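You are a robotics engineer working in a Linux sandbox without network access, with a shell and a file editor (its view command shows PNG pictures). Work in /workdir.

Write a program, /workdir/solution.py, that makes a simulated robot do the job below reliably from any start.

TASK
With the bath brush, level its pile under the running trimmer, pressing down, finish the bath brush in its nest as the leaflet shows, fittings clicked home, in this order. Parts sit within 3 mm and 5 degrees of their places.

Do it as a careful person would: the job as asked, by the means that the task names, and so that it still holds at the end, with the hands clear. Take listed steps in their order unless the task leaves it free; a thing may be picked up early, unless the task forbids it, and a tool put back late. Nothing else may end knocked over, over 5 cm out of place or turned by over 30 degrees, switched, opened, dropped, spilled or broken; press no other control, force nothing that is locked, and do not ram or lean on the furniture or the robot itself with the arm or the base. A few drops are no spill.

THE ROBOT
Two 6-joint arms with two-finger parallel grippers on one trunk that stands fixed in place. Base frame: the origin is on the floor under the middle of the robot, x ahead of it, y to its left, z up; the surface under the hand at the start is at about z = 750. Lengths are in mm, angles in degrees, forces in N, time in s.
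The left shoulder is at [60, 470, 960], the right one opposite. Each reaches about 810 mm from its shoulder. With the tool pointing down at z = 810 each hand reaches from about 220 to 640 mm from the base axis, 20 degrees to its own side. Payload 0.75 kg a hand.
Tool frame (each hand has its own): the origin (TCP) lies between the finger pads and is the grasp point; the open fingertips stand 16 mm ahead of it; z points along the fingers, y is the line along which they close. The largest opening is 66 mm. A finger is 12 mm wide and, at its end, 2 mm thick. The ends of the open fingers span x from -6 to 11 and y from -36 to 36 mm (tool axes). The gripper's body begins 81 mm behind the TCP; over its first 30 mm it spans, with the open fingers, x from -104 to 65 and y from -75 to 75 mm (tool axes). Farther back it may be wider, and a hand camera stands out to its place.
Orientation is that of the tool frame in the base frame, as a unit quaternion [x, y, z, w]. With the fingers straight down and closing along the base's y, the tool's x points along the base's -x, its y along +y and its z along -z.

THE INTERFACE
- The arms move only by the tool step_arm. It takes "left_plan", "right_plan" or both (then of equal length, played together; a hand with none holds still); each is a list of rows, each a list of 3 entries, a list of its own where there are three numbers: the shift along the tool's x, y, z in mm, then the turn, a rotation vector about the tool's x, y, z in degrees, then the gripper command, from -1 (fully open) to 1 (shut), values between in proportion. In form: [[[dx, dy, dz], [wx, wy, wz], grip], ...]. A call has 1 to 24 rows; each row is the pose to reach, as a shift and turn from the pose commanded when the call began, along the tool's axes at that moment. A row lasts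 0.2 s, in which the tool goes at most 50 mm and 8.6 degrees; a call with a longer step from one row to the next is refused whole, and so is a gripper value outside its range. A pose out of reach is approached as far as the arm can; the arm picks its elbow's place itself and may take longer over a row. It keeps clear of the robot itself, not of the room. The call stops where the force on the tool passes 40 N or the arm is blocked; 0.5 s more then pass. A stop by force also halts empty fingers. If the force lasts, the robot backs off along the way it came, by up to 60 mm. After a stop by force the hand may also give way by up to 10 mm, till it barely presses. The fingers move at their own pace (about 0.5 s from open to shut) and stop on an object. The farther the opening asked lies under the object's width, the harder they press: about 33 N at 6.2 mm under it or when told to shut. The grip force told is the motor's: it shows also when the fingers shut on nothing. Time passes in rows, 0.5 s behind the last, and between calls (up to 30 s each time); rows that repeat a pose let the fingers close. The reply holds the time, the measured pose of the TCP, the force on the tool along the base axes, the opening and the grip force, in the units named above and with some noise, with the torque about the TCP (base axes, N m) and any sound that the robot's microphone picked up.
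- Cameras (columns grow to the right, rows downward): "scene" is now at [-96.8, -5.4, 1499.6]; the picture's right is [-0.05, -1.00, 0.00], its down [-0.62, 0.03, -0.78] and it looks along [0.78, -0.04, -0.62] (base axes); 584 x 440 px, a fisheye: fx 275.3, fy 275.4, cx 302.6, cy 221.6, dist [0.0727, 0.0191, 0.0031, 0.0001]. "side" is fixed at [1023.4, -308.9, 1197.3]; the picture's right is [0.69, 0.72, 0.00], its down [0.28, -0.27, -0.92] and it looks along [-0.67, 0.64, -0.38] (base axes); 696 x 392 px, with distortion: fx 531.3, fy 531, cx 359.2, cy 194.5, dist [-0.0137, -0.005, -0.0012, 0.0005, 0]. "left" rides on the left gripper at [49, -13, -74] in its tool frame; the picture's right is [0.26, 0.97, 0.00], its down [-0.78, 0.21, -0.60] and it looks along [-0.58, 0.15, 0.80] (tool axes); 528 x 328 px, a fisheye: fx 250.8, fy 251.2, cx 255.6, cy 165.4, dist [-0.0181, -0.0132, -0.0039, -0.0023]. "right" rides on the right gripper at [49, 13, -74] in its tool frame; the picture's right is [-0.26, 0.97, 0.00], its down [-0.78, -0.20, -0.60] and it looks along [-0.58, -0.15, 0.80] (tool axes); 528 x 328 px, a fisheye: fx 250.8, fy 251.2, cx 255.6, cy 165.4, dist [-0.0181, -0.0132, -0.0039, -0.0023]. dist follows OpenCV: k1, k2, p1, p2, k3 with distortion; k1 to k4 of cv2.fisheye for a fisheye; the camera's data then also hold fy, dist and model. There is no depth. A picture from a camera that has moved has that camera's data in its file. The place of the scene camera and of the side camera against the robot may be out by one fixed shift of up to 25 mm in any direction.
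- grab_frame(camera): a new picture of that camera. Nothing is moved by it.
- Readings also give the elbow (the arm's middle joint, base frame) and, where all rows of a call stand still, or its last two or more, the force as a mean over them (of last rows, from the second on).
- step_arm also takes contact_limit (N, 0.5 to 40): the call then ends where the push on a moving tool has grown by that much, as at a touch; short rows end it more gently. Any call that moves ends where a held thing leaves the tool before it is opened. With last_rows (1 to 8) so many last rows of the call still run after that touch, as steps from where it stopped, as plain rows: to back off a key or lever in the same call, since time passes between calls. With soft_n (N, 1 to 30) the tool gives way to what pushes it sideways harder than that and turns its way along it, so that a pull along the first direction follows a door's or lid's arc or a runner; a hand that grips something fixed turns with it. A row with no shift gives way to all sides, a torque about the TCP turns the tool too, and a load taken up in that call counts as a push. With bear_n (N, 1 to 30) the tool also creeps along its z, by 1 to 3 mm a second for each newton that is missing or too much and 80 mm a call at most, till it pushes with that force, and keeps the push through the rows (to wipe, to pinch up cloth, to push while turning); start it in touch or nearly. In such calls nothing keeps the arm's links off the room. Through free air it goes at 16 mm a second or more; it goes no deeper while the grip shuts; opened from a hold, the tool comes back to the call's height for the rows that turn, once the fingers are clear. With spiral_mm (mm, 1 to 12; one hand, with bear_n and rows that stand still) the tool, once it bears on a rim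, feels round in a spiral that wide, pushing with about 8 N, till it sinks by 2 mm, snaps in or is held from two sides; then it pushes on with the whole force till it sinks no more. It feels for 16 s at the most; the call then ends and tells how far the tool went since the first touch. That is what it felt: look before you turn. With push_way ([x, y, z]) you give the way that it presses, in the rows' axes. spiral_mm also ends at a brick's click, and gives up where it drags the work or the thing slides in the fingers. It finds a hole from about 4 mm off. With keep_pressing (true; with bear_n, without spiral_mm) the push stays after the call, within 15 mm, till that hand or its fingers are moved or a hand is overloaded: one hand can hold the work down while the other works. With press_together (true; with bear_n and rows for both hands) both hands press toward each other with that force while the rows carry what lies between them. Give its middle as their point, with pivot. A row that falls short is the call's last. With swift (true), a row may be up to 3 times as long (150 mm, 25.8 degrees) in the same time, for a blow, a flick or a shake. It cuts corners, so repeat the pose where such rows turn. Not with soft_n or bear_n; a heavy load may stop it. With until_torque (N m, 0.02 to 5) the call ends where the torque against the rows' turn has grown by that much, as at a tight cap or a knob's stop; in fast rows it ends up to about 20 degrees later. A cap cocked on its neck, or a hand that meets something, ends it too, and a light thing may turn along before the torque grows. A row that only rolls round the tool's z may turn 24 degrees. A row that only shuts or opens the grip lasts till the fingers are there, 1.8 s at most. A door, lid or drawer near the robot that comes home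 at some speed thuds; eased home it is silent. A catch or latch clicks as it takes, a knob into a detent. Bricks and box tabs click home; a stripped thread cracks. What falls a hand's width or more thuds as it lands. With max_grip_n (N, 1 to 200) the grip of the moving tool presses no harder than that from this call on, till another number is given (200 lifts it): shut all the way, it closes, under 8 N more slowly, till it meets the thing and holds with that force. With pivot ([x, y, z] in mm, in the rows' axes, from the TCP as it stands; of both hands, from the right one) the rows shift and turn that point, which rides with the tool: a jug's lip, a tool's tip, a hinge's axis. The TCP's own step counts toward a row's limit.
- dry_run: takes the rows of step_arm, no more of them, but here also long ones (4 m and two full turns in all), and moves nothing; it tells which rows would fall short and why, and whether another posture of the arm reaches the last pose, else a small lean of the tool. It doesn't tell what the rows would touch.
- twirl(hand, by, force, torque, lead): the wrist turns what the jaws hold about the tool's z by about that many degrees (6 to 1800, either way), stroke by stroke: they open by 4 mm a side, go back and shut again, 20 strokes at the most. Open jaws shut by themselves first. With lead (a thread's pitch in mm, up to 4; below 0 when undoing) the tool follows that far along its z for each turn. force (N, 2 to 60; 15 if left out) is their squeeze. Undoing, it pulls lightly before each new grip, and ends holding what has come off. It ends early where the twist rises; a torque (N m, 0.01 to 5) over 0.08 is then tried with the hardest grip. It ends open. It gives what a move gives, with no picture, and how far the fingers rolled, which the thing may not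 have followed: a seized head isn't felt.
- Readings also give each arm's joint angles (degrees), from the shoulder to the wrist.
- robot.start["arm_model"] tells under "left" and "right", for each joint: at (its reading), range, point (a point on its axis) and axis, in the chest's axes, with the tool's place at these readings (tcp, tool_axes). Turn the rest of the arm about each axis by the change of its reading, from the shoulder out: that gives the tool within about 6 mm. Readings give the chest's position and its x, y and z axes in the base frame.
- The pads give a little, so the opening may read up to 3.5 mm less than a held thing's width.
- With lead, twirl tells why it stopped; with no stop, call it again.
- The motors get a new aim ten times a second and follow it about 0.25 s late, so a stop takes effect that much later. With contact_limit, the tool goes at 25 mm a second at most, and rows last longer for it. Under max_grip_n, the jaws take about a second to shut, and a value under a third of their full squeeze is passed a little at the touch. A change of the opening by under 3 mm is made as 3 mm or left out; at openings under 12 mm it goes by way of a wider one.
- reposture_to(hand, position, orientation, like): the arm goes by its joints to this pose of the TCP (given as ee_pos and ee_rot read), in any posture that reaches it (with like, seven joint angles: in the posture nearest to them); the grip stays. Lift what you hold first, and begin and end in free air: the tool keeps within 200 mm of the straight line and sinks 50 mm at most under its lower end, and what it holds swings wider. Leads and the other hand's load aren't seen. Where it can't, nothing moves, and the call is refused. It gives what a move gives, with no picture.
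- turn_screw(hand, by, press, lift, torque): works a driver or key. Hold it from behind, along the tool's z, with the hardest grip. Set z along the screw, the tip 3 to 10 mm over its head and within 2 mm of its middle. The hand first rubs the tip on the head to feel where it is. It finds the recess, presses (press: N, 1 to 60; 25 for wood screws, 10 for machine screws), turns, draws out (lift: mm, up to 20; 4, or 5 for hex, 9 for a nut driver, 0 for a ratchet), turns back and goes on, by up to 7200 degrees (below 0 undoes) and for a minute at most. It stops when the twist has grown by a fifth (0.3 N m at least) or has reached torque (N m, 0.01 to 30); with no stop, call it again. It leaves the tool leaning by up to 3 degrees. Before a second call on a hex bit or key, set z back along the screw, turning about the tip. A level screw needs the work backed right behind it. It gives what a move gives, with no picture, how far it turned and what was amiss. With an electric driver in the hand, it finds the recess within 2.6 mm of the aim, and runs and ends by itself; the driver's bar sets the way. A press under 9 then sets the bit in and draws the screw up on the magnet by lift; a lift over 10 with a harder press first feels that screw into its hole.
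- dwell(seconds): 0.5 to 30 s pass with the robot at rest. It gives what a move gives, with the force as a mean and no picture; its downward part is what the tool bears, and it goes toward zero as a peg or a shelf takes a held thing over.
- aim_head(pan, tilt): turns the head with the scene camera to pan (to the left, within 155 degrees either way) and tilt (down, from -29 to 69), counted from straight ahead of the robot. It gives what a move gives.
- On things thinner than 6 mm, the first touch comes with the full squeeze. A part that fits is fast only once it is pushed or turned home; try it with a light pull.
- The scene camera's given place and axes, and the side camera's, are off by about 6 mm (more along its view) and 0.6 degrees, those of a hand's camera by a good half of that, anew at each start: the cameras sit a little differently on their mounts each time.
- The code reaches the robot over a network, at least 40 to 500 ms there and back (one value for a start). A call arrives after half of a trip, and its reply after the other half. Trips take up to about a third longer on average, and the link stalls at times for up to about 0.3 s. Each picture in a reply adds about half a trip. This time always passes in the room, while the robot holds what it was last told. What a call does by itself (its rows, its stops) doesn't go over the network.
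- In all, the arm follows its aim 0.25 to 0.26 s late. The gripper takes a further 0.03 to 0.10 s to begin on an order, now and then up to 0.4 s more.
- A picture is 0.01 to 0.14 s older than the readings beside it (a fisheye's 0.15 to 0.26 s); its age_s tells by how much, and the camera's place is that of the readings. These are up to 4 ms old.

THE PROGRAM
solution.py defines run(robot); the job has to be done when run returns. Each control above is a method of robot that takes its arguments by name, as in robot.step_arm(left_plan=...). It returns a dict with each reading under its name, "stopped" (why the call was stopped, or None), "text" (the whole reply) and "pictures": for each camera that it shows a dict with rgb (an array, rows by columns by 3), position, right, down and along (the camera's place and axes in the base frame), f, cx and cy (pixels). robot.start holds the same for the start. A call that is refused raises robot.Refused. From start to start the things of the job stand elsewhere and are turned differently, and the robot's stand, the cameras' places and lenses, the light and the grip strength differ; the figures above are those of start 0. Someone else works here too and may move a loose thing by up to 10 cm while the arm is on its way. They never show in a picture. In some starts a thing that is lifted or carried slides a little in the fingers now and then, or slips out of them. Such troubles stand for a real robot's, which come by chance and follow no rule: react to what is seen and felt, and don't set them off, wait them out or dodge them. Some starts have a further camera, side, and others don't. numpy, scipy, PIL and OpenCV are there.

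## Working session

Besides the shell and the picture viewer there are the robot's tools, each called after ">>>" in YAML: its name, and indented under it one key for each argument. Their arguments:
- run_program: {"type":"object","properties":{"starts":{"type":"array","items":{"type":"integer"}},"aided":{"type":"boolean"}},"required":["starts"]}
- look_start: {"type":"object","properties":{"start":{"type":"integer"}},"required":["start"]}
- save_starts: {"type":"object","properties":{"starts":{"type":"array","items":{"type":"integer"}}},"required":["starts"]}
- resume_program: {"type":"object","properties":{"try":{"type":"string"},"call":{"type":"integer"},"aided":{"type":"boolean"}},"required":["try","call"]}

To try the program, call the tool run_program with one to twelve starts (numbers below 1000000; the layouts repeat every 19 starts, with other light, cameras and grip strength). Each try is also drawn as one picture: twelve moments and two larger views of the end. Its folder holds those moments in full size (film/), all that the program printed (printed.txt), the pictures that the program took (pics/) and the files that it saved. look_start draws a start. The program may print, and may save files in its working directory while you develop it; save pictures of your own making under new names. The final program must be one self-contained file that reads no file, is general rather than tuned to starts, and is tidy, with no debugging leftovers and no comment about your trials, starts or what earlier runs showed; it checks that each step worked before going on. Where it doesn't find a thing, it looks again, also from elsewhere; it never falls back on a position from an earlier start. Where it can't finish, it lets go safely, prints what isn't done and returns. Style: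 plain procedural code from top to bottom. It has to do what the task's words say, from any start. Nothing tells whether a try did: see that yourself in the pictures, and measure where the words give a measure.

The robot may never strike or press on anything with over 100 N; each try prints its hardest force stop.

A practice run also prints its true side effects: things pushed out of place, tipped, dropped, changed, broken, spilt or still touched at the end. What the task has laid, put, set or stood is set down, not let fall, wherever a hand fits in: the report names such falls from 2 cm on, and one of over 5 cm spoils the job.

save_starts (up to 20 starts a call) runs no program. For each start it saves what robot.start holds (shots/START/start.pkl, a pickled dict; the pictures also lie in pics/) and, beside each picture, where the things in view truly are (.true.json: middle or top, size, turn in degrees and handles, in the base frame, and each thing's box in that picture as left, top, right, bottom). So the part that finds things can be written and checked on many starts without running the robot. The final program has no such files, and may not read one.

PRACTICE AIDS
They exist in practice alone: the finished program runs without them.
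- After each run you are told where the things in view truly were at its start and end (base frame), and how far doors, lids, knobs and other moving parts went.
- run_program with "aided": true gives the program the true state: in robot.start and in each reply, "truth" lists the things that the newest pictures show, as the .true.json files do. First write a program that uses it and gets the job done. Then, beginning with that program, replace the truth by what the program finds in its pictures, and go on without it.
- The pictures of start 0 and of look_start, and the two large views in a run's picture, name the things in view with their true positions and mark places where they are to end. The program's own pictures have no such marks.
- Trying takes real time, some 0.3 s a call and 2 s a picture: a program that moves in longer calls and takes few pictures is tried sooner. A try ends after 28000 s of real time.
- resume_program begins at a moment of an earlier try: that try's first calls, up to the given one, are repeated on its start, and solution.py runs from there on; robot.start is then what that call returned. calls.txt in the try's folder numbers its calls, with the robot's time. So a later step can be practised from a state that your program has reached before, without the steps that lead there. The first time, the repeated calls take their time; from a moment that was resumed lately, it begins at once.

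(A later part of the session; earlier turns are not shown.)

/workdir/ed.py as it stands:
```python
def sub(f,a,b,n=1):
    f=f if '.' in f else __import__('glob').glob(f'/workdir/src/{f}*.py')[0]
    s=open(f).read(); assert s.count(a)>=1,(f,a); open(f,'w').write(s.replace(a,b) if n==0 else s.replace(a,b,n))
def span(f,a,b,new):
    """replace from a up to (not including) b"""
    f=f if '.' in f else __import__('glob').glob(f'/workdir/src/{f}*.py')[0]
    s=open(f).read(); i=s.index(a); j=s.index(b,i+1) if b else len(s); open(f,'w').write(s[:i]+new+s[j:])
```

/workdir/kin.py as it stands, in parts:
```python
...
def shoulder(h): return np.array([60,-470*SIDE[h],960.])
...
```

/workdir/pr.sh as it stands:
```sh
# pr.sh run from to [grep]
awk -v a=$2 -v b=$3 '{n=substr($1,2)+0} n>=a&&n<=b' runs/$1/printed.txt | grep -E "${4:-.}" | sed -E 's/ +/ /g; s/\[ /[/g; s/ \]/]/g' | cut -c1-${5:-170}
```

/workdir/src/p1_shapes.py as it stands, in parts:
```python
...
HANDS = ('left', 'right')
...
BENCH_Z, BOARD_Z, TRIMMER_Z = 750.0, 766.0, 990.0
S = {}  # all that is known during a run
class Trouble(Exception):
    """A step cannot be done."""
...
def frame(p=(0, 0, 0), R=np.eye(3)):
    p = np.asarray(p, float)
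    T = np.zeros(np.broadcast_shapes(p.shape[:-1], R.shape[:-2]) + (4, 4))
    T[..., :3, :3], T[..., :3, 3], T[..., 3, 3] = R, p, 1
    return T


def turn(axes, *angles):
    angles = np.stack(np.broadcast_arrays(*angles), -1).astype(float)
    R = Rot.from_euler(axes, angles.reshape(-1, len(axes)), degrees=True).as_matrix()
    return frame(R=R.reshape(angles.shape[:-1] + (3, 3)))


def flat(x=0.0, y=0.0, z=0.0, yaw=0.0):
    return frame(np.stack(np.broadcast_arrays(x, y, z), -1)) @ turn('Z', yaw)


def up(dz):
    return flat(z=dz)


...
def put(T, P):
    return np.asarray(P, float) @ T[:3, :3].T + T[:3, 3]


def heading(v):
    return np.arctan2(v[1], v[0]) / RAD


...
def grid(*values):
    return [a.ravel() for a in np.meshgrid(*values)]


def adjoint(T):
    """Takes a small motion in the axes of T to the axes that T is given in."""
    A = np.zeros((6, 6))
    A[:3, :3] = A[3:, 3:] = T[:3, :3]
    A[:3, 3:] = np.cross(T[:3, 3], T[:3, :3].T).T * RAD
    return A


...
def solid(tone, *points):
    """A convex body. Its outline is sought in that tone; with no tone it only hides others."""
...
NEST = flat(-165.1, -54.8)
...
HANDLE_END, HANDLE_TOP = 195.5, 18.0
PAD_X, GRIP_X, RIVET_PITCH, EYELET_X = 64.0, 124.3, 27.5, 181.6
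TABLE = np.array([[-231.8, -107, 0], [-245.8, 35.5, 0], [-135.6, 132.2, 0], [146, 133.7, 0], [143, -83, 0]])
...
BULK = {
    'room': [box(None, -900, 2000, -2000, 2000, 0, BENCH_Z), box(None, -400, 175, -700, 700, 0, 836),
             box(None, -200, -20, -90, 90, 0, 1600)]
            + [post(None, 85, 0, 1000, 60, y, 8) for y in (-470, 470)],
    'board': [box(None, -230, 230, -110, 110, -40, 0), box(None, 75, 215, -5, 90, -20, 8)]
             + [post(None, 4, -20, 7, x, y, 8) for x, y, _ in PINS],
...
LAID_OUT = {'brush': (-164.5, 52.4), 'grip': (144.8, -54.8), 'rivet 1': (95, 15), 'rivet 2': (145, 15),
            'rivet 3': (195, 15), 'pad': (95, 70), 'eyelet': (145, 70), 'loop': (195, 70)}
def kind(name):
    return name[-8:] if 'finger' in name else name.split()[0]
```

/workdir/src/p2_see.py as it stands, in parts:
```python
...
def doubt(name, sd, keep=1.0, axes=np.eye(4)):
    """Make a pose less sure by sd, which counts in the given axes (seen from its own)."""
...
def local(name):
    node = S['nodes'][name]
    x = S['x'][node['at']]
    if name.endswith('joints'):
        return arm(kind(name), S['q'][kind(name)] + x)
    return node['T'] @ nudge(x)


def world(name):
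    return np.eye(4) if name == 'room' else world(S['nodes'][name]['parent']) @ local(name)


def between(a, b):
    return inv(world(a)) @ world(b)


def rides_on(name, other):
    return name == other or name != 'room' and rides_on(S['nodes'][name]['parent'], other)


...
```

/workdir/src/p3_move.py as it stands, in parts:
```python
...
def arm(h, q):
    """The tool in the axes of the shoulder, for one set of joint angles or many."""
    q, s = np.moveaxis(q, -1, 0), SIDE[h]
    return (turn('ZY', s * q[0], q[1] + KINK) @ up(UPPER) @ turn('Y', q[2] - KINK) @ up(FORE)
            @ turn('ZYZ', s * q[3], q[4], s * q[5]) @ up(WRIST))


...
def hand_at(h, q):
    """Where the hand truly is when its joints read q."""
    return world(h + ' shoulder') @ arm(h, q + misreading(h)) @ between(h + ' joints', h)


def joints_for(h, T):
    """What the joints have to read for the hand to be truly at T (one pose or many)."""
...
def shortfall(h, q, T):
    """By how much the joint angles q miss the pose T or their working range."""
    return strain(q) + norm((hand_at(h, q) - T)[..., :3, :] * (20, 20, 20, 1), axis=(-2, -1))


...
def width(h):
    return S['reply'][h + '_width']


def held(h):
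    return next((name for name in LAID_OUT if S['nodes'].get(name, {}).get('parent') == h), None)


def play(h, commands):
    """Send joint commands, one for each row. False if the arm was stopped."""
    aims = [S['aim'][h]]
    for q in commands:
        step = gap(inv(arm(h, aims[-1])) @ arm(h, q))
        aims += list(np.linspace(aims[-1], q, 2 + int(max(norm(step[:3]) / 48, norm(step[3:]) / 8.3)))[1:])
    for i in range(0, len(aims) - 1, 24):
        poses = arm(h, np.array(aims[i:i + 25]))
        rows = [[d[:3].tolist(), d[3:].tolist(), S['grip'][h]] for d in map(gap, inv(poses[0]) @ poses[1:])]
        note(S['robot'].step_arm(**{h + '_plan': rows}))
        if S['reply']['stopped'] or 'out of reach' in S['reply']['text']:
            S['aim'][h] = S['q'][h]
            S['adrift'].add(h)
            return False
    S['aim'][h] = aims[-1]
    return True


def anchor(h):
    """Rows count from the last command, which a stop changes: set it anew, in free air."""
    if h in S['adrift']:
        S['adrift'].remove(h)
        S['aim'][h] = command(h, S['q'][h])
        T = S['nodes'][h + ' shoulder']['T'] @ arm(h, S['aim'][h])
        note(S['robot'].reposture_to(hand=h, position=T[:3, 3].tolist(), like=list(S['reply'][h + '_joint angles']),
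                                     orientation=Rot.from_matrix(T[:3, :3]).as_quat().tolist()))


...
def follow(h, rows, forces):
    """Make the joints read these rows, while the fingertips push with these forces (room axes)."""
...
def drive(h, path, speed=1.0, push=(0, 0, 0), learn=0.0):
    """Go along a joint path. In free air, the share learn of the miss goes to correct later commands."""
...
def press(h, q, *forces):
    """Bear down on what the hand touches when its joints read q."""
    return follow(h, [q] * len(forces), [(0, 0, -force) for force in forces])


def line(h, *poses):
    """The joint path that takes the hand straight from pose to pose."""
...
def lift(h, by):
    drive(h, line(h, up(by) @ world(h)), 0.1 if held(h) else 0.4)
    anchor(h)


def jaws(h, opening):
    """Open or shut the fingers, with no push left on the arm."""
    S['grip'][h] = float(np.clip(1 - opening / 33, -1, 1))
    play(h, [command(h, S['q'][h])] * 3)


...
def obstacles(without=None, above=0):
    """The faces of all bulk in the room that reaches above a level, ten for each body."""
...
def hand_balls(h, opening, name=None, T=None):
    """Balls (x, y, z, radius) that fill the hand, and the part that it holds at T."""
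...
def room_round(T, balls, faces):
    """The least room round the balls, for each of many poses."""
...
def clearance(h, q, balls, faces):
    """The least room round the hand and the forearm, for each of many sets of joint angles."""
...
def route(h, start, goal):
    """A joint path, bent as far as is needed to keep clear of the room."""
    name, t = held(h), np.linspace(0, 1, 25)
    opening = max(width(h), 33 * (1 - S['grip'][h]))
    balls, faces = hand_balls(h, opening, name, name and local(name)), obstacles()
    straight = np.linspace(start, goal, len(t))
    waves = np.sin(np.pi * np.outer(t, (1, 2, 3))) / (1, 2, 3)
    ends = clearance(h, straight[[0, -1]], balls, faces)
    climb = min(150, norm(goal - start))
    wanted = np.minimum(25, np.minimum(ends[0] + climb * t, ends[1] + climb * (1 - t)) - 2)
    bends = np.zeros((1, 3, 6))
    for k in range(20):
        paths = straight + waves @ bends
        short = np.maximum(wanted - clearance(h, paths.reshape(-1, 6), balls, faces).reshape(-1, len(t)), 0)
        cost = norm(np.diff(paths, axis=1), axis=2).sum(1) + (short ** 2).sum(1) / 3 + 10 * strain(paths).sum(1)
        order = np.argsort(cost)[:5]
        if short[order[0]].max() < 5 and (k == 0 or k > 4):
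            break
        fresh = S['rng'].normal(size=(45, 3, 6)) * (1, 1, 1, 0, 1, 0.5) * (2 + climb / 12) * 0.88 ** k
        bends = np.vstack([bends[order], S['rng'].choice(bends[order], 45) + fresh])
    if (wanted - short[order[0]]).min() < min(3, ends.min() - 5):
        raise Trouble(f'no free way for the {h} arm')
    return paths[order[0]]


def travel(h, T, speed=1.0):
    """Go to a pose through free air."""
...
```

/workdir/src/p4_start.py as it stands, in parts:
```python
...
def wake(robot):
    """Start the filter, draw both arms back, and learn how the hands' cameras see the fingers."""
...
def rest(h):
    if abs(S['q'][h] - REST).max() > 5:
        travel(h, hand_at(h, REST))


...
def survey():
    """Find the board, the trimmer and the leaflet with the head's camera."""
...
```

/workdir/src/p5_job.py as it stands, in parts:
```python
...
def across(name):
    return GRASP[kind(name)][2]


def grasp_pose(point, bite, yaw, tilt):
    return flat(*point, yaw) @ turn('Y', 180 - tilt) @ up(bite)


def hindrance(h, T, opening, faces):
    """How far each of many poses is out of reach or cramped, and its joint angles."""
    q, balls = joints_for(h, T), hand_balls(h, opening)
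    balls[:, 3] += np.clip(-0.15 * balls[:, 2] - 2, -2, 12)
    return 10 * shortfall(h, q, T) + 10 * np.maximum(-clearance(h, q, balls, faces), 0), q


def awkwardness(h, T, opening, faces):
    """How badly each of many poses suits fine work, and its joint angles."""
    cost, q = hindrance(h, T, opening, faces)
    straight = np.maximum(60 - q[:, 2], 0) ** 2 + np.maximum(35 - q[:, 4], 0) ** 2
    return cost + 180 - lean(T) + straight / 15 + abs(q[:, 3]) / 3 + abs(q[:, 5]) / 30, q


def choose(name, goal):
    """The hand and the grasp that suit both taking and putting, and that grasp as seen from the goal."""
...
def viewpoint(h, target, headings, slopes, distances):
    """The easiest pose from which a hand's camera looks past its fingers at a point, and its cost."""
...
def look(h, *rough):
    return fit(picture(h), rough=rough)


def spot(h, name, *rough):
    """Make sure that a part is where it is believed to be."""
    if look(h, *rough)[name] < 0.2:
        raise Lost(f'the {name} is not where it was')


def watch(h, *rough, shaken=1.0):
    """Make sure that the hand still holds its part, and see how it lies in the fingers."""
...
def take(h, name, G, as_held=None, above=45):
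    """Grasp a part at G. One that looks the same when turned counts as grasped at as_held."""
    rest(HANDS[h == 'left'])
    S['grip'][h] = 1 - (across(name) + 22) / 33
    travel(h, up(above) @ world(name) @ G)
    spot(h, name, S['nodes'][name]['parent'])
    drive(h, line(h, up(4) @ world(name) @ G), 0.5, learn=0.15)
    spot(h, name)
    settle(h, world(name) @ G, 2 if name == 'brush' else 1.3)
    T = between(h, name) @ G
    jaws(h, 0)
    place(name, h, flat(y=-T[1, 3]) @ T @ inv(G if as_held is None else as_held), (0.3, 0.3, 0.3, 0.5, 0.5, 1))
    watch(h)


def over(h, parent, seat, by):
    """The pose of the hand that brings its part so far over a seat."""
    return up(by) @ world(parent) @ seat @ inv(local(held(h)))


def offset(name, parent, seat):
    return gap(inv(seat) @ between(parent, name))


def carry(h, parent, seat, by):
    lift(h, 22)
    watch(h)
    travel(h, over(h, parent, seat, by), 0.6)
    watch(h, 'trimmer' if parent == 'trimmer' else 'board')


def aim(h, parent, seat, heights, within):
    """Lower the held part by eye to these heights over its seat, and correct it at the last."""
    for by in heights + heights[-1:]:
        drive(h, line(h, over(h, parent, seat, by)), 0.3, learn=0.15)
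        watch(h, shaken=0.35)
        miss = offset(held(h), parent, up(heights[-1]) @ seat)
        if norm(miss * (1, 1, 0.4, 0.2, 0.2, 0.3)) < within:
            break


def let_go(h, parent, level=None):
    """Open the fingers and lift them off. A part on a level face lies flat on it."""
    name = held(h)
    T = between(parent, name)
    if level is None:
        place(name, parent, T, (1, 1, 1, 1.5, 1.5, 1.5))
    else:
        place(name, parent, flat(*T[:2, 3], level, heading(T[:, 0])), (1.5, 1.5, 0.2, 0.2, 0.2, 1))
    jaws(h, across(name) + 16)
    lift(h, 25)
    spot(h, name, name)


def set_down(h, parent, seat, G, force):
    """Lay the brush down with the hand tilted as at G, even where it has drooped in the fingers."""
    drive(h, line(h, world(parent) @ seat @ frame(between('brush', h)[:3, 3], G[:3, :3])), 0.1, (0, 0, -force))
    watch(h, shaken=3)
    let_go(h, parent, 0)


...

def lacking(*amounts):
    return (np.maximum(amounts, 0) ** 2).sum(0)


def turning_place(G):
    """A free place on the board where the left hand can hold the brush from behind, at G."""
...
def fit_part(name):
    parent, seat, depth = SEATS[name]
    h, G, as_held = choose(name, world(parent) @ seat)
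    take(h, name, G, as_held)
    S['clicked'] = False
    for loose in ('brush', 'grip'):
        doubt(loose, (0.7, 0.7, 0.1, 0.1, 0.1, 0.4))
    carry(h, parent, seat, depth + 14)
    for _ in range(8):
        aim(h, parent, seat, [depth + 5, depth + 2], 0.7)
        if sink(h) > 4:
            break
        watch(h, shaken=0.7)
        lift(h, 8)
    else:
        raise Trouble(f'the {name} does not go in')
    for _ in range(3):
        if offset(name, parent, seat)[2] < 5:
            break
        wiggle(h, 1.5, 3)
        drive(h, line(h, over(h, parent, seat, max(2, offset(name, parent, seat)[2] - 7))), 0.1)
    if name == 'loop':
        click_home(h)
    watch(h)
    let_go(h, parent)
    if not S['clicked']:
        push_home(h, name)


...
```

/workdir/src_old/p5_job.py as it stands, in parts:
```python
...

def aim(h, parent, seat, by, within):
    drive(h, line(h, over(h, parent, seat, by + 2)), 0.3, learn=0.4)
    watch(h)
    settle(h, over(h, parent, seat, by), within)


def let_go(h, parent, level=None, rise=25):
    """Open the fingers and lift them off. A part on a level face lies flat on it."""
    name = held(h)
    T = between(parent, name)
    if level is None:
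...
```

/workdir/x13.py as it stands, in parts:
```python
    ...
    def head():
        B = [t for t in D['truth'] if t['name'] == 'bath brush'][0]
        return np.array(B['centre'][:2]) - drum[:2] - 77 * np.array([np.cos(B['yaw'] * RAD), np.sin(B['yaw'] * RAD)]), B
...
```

```bash
cd /workdir && cp -r src src_v2 && cat > /tmp/e.py <<'EOF'
import sys; sys.path.insert(0,'/workdir')
from ed import *
sub('p5',"    rest(HANDS[h == 'left'])\n    S['grip'][h]","    S['grip'][h]")
sub('p5','''def over(h, parent, seat, by):''','''def fetch(name, goal):
    """Take a part so that it can be put at a goal. Tells which hand has it."""
    if holder(name) not in HANDS:
        h, G, as_held = choose(name, goal)
        rest(HANDS[h == 'left'])
        take(h, name, G, as_held)
    return holder(name)


def over(h, parent, seat, by):''')
sub('p5',"spot(h, name, S['nodes'][name]['parent'])","spot(h, name, holder(name))")
sub('p2','''def rides_on(name, other):
    return name == other or name != 'room' and rides_on(S['nodes'][name]['parent'], other)''','''def rides_on(name, other):
    return name == other or name != 'room' and rides_on(holder(name), other)''')
sub('p2','''def world(name):
    return np.eye(4) if name == 'room' else world(S['nodes'][name]['parent']) @ local(name)''','''def holder(name):
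    return S['nodes'][name]['parent']


def world(name):
    return np.eye(4) if name == 'room' else world(holder(name)) @ local(name)''')
span('p5','def aim(h','def let_go','''def aim(h, parent, seat, by, within):
    """Bring the held part by eye to that height over its seat."""
    for _ in range(2):
        drive(h, line(h, over(h, parent, seat, by)), 0.3, learn=0.15)
        watch(h, shaken=0.5)
        if norm(offset(held(h), parent, up(by) @ seat) * (1, 1, 0.4, 0.2, 0.2, 0.3)) < within:
            break


''')
span('p5','def set_down',None,'''def set_down(h, parent, seat, force):
    """Lay the brush down with the hand tilted as when it took it, even where it has drooped in the fingers."""
    G = frame(between('brush', h)[:3, 3], inv(S['nodes']['brush']['T'])[:3, :3])
    drive(h, line(h, world(parent) @ seat @ G), 0.1, (0, 0, -force))
    watch(h, shaken=3)


# ---------------------------------------------------------------- levelling the pile

# Tracks of the brush's head on the trimmer's table, where the drum lies along x = 0: from the edge
# up to the drum, and from there through under it. They sweep the offcuts aside and pass the guide
# post behind the drum. The later ones ask less reach of the arm.
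FROM_RIGHT = [(-159, -37), (-96, -36), (-76, -23)]
FROM_LEFT = [(-113, 50), (-107, 40), (-108, -2), (-76, -9)]
TRACKS = [(FROM_RIGHT, [(-64, -16), (-25, -14), (38, -16)]),
          (FROM_LEFT, [(-60, -12), (-25, -12), (5, -4), (22, 12), (38, 30)]),
          (FROM_LEFT, [(-60, -12), (-25, -10), (5, 2), (22, 20), (36, 42)])]
THROUGH = 29  # from this x on, all the pile has been under the drum
TABLE_SIDES = solid(None, TABLE + (0, 0, 500), TABLE - (0, 0, 500))['planes']


def outward(parent, x, y, skew=0):
    """Poses of the brush on the board or the trimmer's table, with its handle to the left shoulder."""
    back = between(parent, 'left shoulder')[:, 3]
    return flat(x, y, 0, heading((back[0] - x, back[1] - y)) + skew)


def stations(points, step):
    """Poses of the brush about a step apart along a track."""
    done = np.r_[0, np.cumsum(norm(np.diff(points, axis=0), axis=1))]
    at = np.linspace(0, done[-1], int(done[-1] / step) + 2)
    return outward('trimmer', *(np.interp(at, done, values) for values in np.transpose(points)))


def backing(T):
    """How far a pose (trimmer's axes) lies inside the edge of its table."""
    return -(TABLE_SIDES @ T[:, 3]).max()


def turning_place(G):
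    """A free place on the board where the left hand can hold the brush from behind, at G."""
    x, y, skew = grid(np.arange(-180, 181, 10.0), np.arange(-72, 73, 9.0), range(-30, 31, 10))
    seats = outward('board', x, y, skew)
    body = np.array([[0, 0, 4, 42]] + [[along, 0, 4, 18] for along in range(50, 190, 15)])
    room = room_round(world('board') @ seats, body, obstacles('brush', BOARD_Z + 4))
    overhang = (abs(seats @ (90, 0, 0, 1))[:, :2] - (229, 109)).max(1)
    cost = lacking(22 - room, overhang + 10) + abs(y) / 20
    for above in (0, 45):
        cramped, q = hindrance('left', up(above) @ world('board') @ seats @ G, 56, obstacles('brush'))
        cost += cramped + lacking(q[:, 2] - 135, 70 - q[:, 2]) / 20 + abs(q[:, 3]) / 10
    return seats[cost.argmin()]


def carrying_grasp(seat):
    """The grasp nearest to the brush's middle that is within reach at a seat on the trimmer's table."""
    grasps = grasp_pose((np.linspace(112, 136, 9), 0, 6.5), 0, 180, np.linspace(30, 54, 9))
    easy = joints_for('left', up(20) @ world('trimmer') @ seat @ grasps)[:, 2] > 45
    return grasps[easy.argmax() if easy.any() else -1]


def sliding_grasp(points, dip):
    """The cost of the best grasp for a track along which the hand tips forward by dip, and that grasp.

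    The hand has to pass the trimmer's column, and its camera, which hangs low, the table.
    """
    track, balls, options = world('trimmer') @ stations(points, 16), hand_balls('left', across('brush')), []
    low, tall = obstacles('brush', TRIMMER_Z - 80), obstacles('brush', TRIMMER_Z + 12)
    for along, tilt in zip(*grid(range(159, 190, 6), range(44, 91, 2))):
        G = grasp_pose((along, 0, 12), 0, 180, tilt)
        T = track @ G @ turn('Y', dip * np.linspace(0, 1, len(track)) ** 0.5)
        q = joints_for('left', T)
        hand = hand_at('left', q)
        cost = 20 * shortfall('left', q, T) + lacking(
            (16 - room_round(hand, balls, tall)) / 2, (10 - clearance('left', q, balls[:1], tall)) / 2,
            (14 - room_round(hand, balls[-1:], low)) / 1.5, 4 - room_round(hand, balls, low), (55 - q[:, 2]) / 3)
        options.append((cost.sum() + (along - 159) ** 2 / 25 + tilt / 2, G))
    return min(options, key=lambda option: option[0])


def plan_tracks():
    """The track up to the drum and the one under it that suit the arm."""
    tracks = [(entry, entry[-1:] + under) for entry, under in TRACKS]
    return tracks[np.argmin([sliding_grasp(under, 7)[0] for _, under in tracks] + np.array([0, 120, 160]))]


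def slide(a, b, G, force):
    """Slide the brush from a to b, bearing down as hard as will not tip it over the edge. False if it sticks."""
    down = min(force, 70 / max(5 - min(backing(a @ G), backing(b @ G)), 1))
    way, before = (world('trimmer') @ (b - a) @ G)[:2, 3], width('left')
    # The push bends the hand up, which would lift the brush's head.
    q = joints_for('left', world('trimmer') @ b @ G @ turn('Y', 0.25 * down))
    if not drive('left', q, 0.15, np.r_[0.18 * (down + 1.5) * way / (norm(way) + 1), -down], 0.3 * np.eye(6)[0]):
        raise Trouble('the brush is held up on the trimmer')
    behind = (world('left') - hand_at('left', q))[:3, 3] @ world('brush')[:3, 0]
    return behind < 3 and width('left') < before + 0.8


def shove(points):
    """Move the brush along a track on the trimmer's table."""
    G, track = sliding_grasp(points, 0)[1], stations(points, 20)
    take('left', 'brush', G, above=25)
    for a, b in zip(track, track[1:]):
        slide(a, b, G, 0.5)
    watch('left')
    let_go('left', 'trimmer', 0)


def stroke(points):
    """Pass the head under the drum and back, pressing down. Tells whether the pile is level."""
    G, track = sliding_grasp(points, 7)[1], stations(points, 7)
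    take('left', 'brush', G, above=25)
    look('right', 'left')
    k, dip = 0, 1.5
    while k < len(track) - 1 and dip < 12:
        k, dip = k + 1, dip + 0.2
        if not slide(track[k - 1], track[k], G @ turn('Y', dip), 8):
            k, dip = max(k - 3, 0), dip + 2
    look('right', 'left')
    deepest = between('trimmer', 'left')
    back = track[[*range(k, 0, -4), 0]]
    for a, b in zip(back, back[1:]):
        slide(a, b, G @ turn('Y', dip), 8)
    watch('left', shaken=3)
    reached = (deepest @ local('brush'))[0, 3]
    look('right', 'left')
    let_go('left', 'trimmer', 0)
    S['reached'] = reached
    return reached > THROUGH


def to_trimmer(seat):
    """Turn the brush on the board, take it from behind and lay it on the trimmer's table."""
    G = carrying_grasp(seat)
    turned = turning_place(G)
    h = fetch('brush', world('board') @ turned)
    carry(h, 'board', turned, 14)
    set_down(h, 'board', turned, 2)
    let_go(h, 'board', 0)
    rest('right')
    take('left', 'brush', G)
    carry('left', 'trimmer', seat @ flat(165), 20)
    for back, by in ((100, 8), (55, 3), (0, 2)):
        aim('left', 'trimmer', seat @ flat(back), by, 3)
    set_down('left', 'trimmer', seat, 0.5)
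    let_go('left', 'trimmer', 0)


def level_pile():
    entry, under = plan_tracks()
    if holder('brush') != 'trimmer':
        to_trimmer(outward('trimmer', *entry[0]))
    S['grip']['right'] = -1.0
    pile = put(world('trimmer'), (*under[0], 40))
    for slope in (14, 1):
        travel('right', viewpoint('right', pile, range(50, 91, 10), [slope], range(220, 461, 30))[1])
        look('right', 'trimmer', 'left')
    if local('brush')[0, 3] < -95:
        shove(entry)
    if not any(stroke(under) for _ in range(3)):
        raise Trouble('the pile is not level')


def from_trimmer():
    rest('right')
    if local('brush')[0, 3] > -95:
        shove(plan_tracks()[0][::-1])
    G = carrying_grasp(local('brush'))
    take('left', 'brush', G, above=25)
    turned = turning_place(G)
    carry('left', 'board', turned, 25)
    aim('left', 'board', turned, 14, 4)
    set_down('left', 'board', turned, 2)
    let_go('left', 'board', 0)


# ---------------------------------------------------------------- finishing the brush

# For each part: what takes it, where its foot is when it is home, and how deep that is.
SEATS = {'brush': ('board', NEST, 7), 'grip': ('brush', flat(GRIP_X, 0, HANDLE_TOP), 2.5),
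         **{f'rivet {k + 2}': ('grip', flat(k * RIVET_PITCH, 0, -11.8), 22.8) for k in (-1, 0, 1)},
         'pad': ('brush', flat(PAD_X, 0, 6.3), 11.7), 'eyelet': ('brush', flat(EYELET_X, 0, 0.7), 17.3),
         'loop': ('brush', flat(EYELET_X, 0, 9.1), 14)}

# Rocking a fitting in: how far its foot is set back and above the hole, its cant, the push aside and down.
ROCKING = np.vstack([np.linspace((1.2, 5, 20, 0, 0), (1.2, 0.3, 20, 0, 0), 4),
                     np.linspace((1.2, 0, 20, 0, 1), (0, 0, 20, 1.5, 2), 3), [(0, 0, 20, 1.5, 2)] * 2,
                     np.linspace((0, 0, 18, 1.5, 2.5), (0, -1.5, 0, 1.5, 2.5), 10),
                     np.linspace((0, -2, 0, 0.8, 3), (0, -3, 0, 0, 3), 3)])


def unseated(name):
    """How a part is shifted and turned from its seat."""
    return offset(name, *SEATS[name][:2])


def in_nest(within):
    middle = put(inv(NEST) @ between('board', 'brush'), (77, 0, 0)) - (77, 0, 0)
    return holder('brush') == 'board' and norm(middle) < within and abs(unseated('brush')[5]) < 3


def lay_in_nest():
    if holder('brush') == 'trimmer':
        from_trimmer()
    for within in (2, 2, 2.5):
        if in_nest(within):
            return
        near = in_nest(3.5)
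        h = fetch('brush', world('board') @ NEST)
        if not near:
            carry(h, 'board', NEST, 18)
            aim(h, 'board', NEST, 10, 1.5)
        set_down(h, 'board', NEST, 1)
        let_go(h, 'board', 0)
    if not in_nest(3):
        raise Trouble('the brush does not lie in its nest')


def lay_grip():
    parent, seat, depth = SEATS['grip']
    h = fetch('grip', world(parent) @ seat)
    carry(h, parent, seat, 16)
    for attempt in range(5):
        aim(h, parent, seat, depth + 4, 1.3)
        drive(h, line(h, over(h, parent, seat, depth + 1.5), over(h, parent, seat, -1)), 0.06)
        watch(h, shaken=0.5)
        if unseated('grip')[2] < 1.1 + 0.2 * attempt:
            return let_go(h, parent)
        lift(h, 6)
    raise Trouble('the grip does not sink into its bed')


def drop_in(h):
    """Bring the foot of the held fitting straight into its hole."""
    parent, seat, depth = SEATS[held(h)]
    aim(h, parent, seat, depth + 5, 1.5)
    drive(h, line(h, over(h, parent, seat, depth + 2), over(h, parent, seat, depth - 4)), 0.07)


def rock_in(h):
    """Catch the hole with the lower edge of the canted fitting's foot, and rock it upright."""
    parent, seat, depth = SEATS[held(h)]

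    def canted(way, back, z, cant):
        mouth = flat(*put(world(parent) @ seat, (0, 0, depth)), way)
        return mouth @ flat(-back, 0, z) @ turn('Y', cant) @ inv(mouth) @ over(h, parent, seat, depth)

    ways = heading(over(h, parent, seat, 0)[:, 0]) + np.array([90, -90, 0, 180])
    cost = awkwardness(h, canted(ways, 0, 3, 20), width(h), obstacles())[0] + (0, 0, 25, 25)
    way = ways[cost.argmin()]
    drive(h, line(h, canted(way, 1.2, 7, 20)), 0.3, learn=0.15)
    watch(h, shaken=0.5)
    back, z, cant, aside, down = ROCKING.T
    follow(h, joints_for(h, canted(way, back, z, cant)), put(turn('Z', way), np.c_[aside, 0 * aside, -down]))


def sink(h):
    """Lower the held fitting in its hole as far as it goes easily, twisting it where it sticks."""
    name, stuck = held(h), 0
    parent, seat, _ = SEATS[name]
    while unseated(name)[2] > 4 and stuck < 3:
        high = unseated(name)[2]
        low, twist = max(high - 7, 2), (10, 0, -10, 0) * 2 if stuck else (0, 0, 0)
        poses = over(h, parent, seat @ turn('Z', twist), np.linspace(high, low, len(twist) + 1)[1:])
        follow(h, joints_for(h, poses), np.zeros((len(twist), 3)))
        if unseated(name)[2] > (high + low) / 2:
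            stuck += 1
            watch(h)


def stand_in(h):
    """Stand the held fitting in its hole."""
    name = held(h)
    parent, seat, depth = SEATS[name]
    carry(h, parent, seat, depth + 14)
    for attempt in range(8):
        (rock_in if name == 'eyelet' or (attempt + S.get('variant', 0)) % 2 else drop_in)(h)
        jostled()
        watch(h)
        if unseated(name)[2] < depth - 2:
            sink(h)
        if unseated(name)[2] < 8:
            return
        lift(h, depth + 7 - unseated(name)[2])
        watch(h)
    raise Trouble(f'the {name} does not go into its hole')


def jostled():
    doubt('brush', (0.7, 0.7, 0.05, 0.05, 0.05, 0.4))
    doubt('grip', (0.4, 0.4, 0.3, 0.5, 0.2, 0.4))


def click_home(h):
    """Press harder and harder till the click is heard."""
    q = S['q'][h]
    for forces in ((4, 8, 12), (16, 20), (24, 27), (30, 33)):
        if S['clicked'] or not press(h, q, *forces):
            break


def push_home(h, name):
    """Press on a fitting that stands in its hole, with the lower corner of the shut fingers."""
    parent, seat, _ = SEATS[name]
    tilt = np.arange(-40, 41, 4)
    top = max(unseated(name)[2] - 2, 1) + BULK[kind(name)][0]['v'][:, 2].max()
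    poses = (seat @ grasp_pose((0, 0, top), 0, heading(-between(parent, h)[:, 0]), tilt)
             @ flat(-np.clip(tilt / 3, -4, 4)))
    T = poses[awkwardness(h, world(parent) @ poses, 0, obstacles(name))[0].argmin()]
    S['grip'][h] = 1.0
    drive(h, line(h, up(18) @ world(parent) @ T, up(7) @ world(parent) @ T), 0.2, learn=0.15)
    look(h)
    drive(h, line(h, up(3) @ world(parent) @ T, up(-1) @ world(parent) @ T), 0.07)
    click_home(h)
    lift(h, 25)
    jaws(h, 40)
    jostled()
    doubt(name, (0.5, 0.5, 2, 1, 1, 0))
    spot(h, name)


def fit_part(name):
    parent, seat, _ = SEATS[name]
    h = fetch(name, world(parent) @ seat)
    S['clicked'] = False
    stand_in(h)
    if name == 'loop':
        click_home(h)
    watch(h)
    let_go(h, parent)
    for _ in range(4):
        if not S['clicked']:
            push_home(h, name)
    if not S['clicked']:
        raise Trouble(f'the {name} has not clicked home')


def run(robot):
    wake(robot)
    survey()
    level_pile()
    lay_in_nest()
    lay_grip()
    for name in list(LAID_OUT)[2:]:
        fit_part(name)
    lay_in_nest()
    for h in HANDS:
        rest(h)
''')
sub('p1','''def adjoint(T):''','''def lacking(*amounts):
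    return (np.maximum(amounts, 0) ** 2).sum(0)


def adjoint(T):''')
span('p3','    anchor(h)\n    if not drive(h, route',None,'''    for _ in range(3):
        anchor(h)
        if drive(h, route(h, S['q'][h], goal), speed, learn=0.15):
            return
        if 'out of reach' not in S['reply']['text']:
            break
    raise Trouble(f'the {h} arm was stopped on its way')


''')
sub('p3','''        order = np.argsort(cost)[:5]''','''        cost += norm(np.diff(arm(h, paths)[..., :3, 3], axis=1), axis=2).sum(1) / 3
        order = np.argsort(cost)[:5]''')
EOF
python /tmp/e.py; tail -5 src/p3_move.py; head -5 src/p4_start.py; grep -n "out of reach" runs/044_start0/printed.txt | cut -c1-500; bash pr.sh 044_start6 20 60 "" 150 | tail -12
```

```text
        if 'out of reach' not in S['reply']['text']:
            break
    raise Trouble(f'the {h} arm was stopped on its way')


# ---------------------------------------------------------------- the first look round

REST = np.array([75, -30, 108, 0, 95, 30.0])
HEAD_VIEWS = ((12, 44), (0, 52), (28, 40), (-20, 44))

47:[51 68s]    TEXT left hand out of reach, approached as far as the arm can: row 11 (row 11: the arm can't take that pose from this posture; short by 13.0 mm and 1.0 degrees)
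[28 42s] look l l-0.76 l+0.93 bd0.96 bh0.90 lt0.17 
[29 44s] drive l [447 154 769] miss [-2. 0.4 -1.5] F [-1 1 2] w 56.0 q [39 41 81 0 58 131]
[30 45s] drive l [450 156 770] miss [0.6 2.1 -1.2] F [-8 6 2] w 56.0 q [39 41 81 0 59 131]
[31 46s] drive l [449 154 772] miss [0.2 0. 0.7] F [3 -2 -4] w 56.0 q [39 41 81 0 59 131]
[32 47s] jaws (0,) {} 33.5 27.6 moved [-0.2 -0.1 0.3]
[33 47s] look l l-0.21 l+1.00 bd0.93 bh0.88 held [78.3 -0.1 5.7 0.3 -0.2 179.2]
[33 47s] > take left brush in hand [78.3 -0.1 5.7 0.3 -0.2 179.2] w 33.5 TRUE [446 157 789] yaw -89.0 tilt 0 est-true [4.2 -1.7 0.]
[34 50s] drive l [449 154 794] miss [-1. 0.2 -0.] F [0 0 -7] w 33.5 q [39 39 80 0 62 131]
[35 50s] look l l-0.27 l+1.00 bd0.98 bh0.90 held [78.4 -0.1 5.8 0.3 -0.4 179.1]
[36 50s] TEXT stopped in row 9 (left hand): the held thing left the tool; the commanded pose is now the measured one
[36 54s] drive l [479 83 970] miss [63.5 -20.8 184.3] F [0 -1 0] w 0.0 q [42 23 76 0 53 113]
[36 54s] > carry RAISED Trouble('the left arm was stopped on its way')
```

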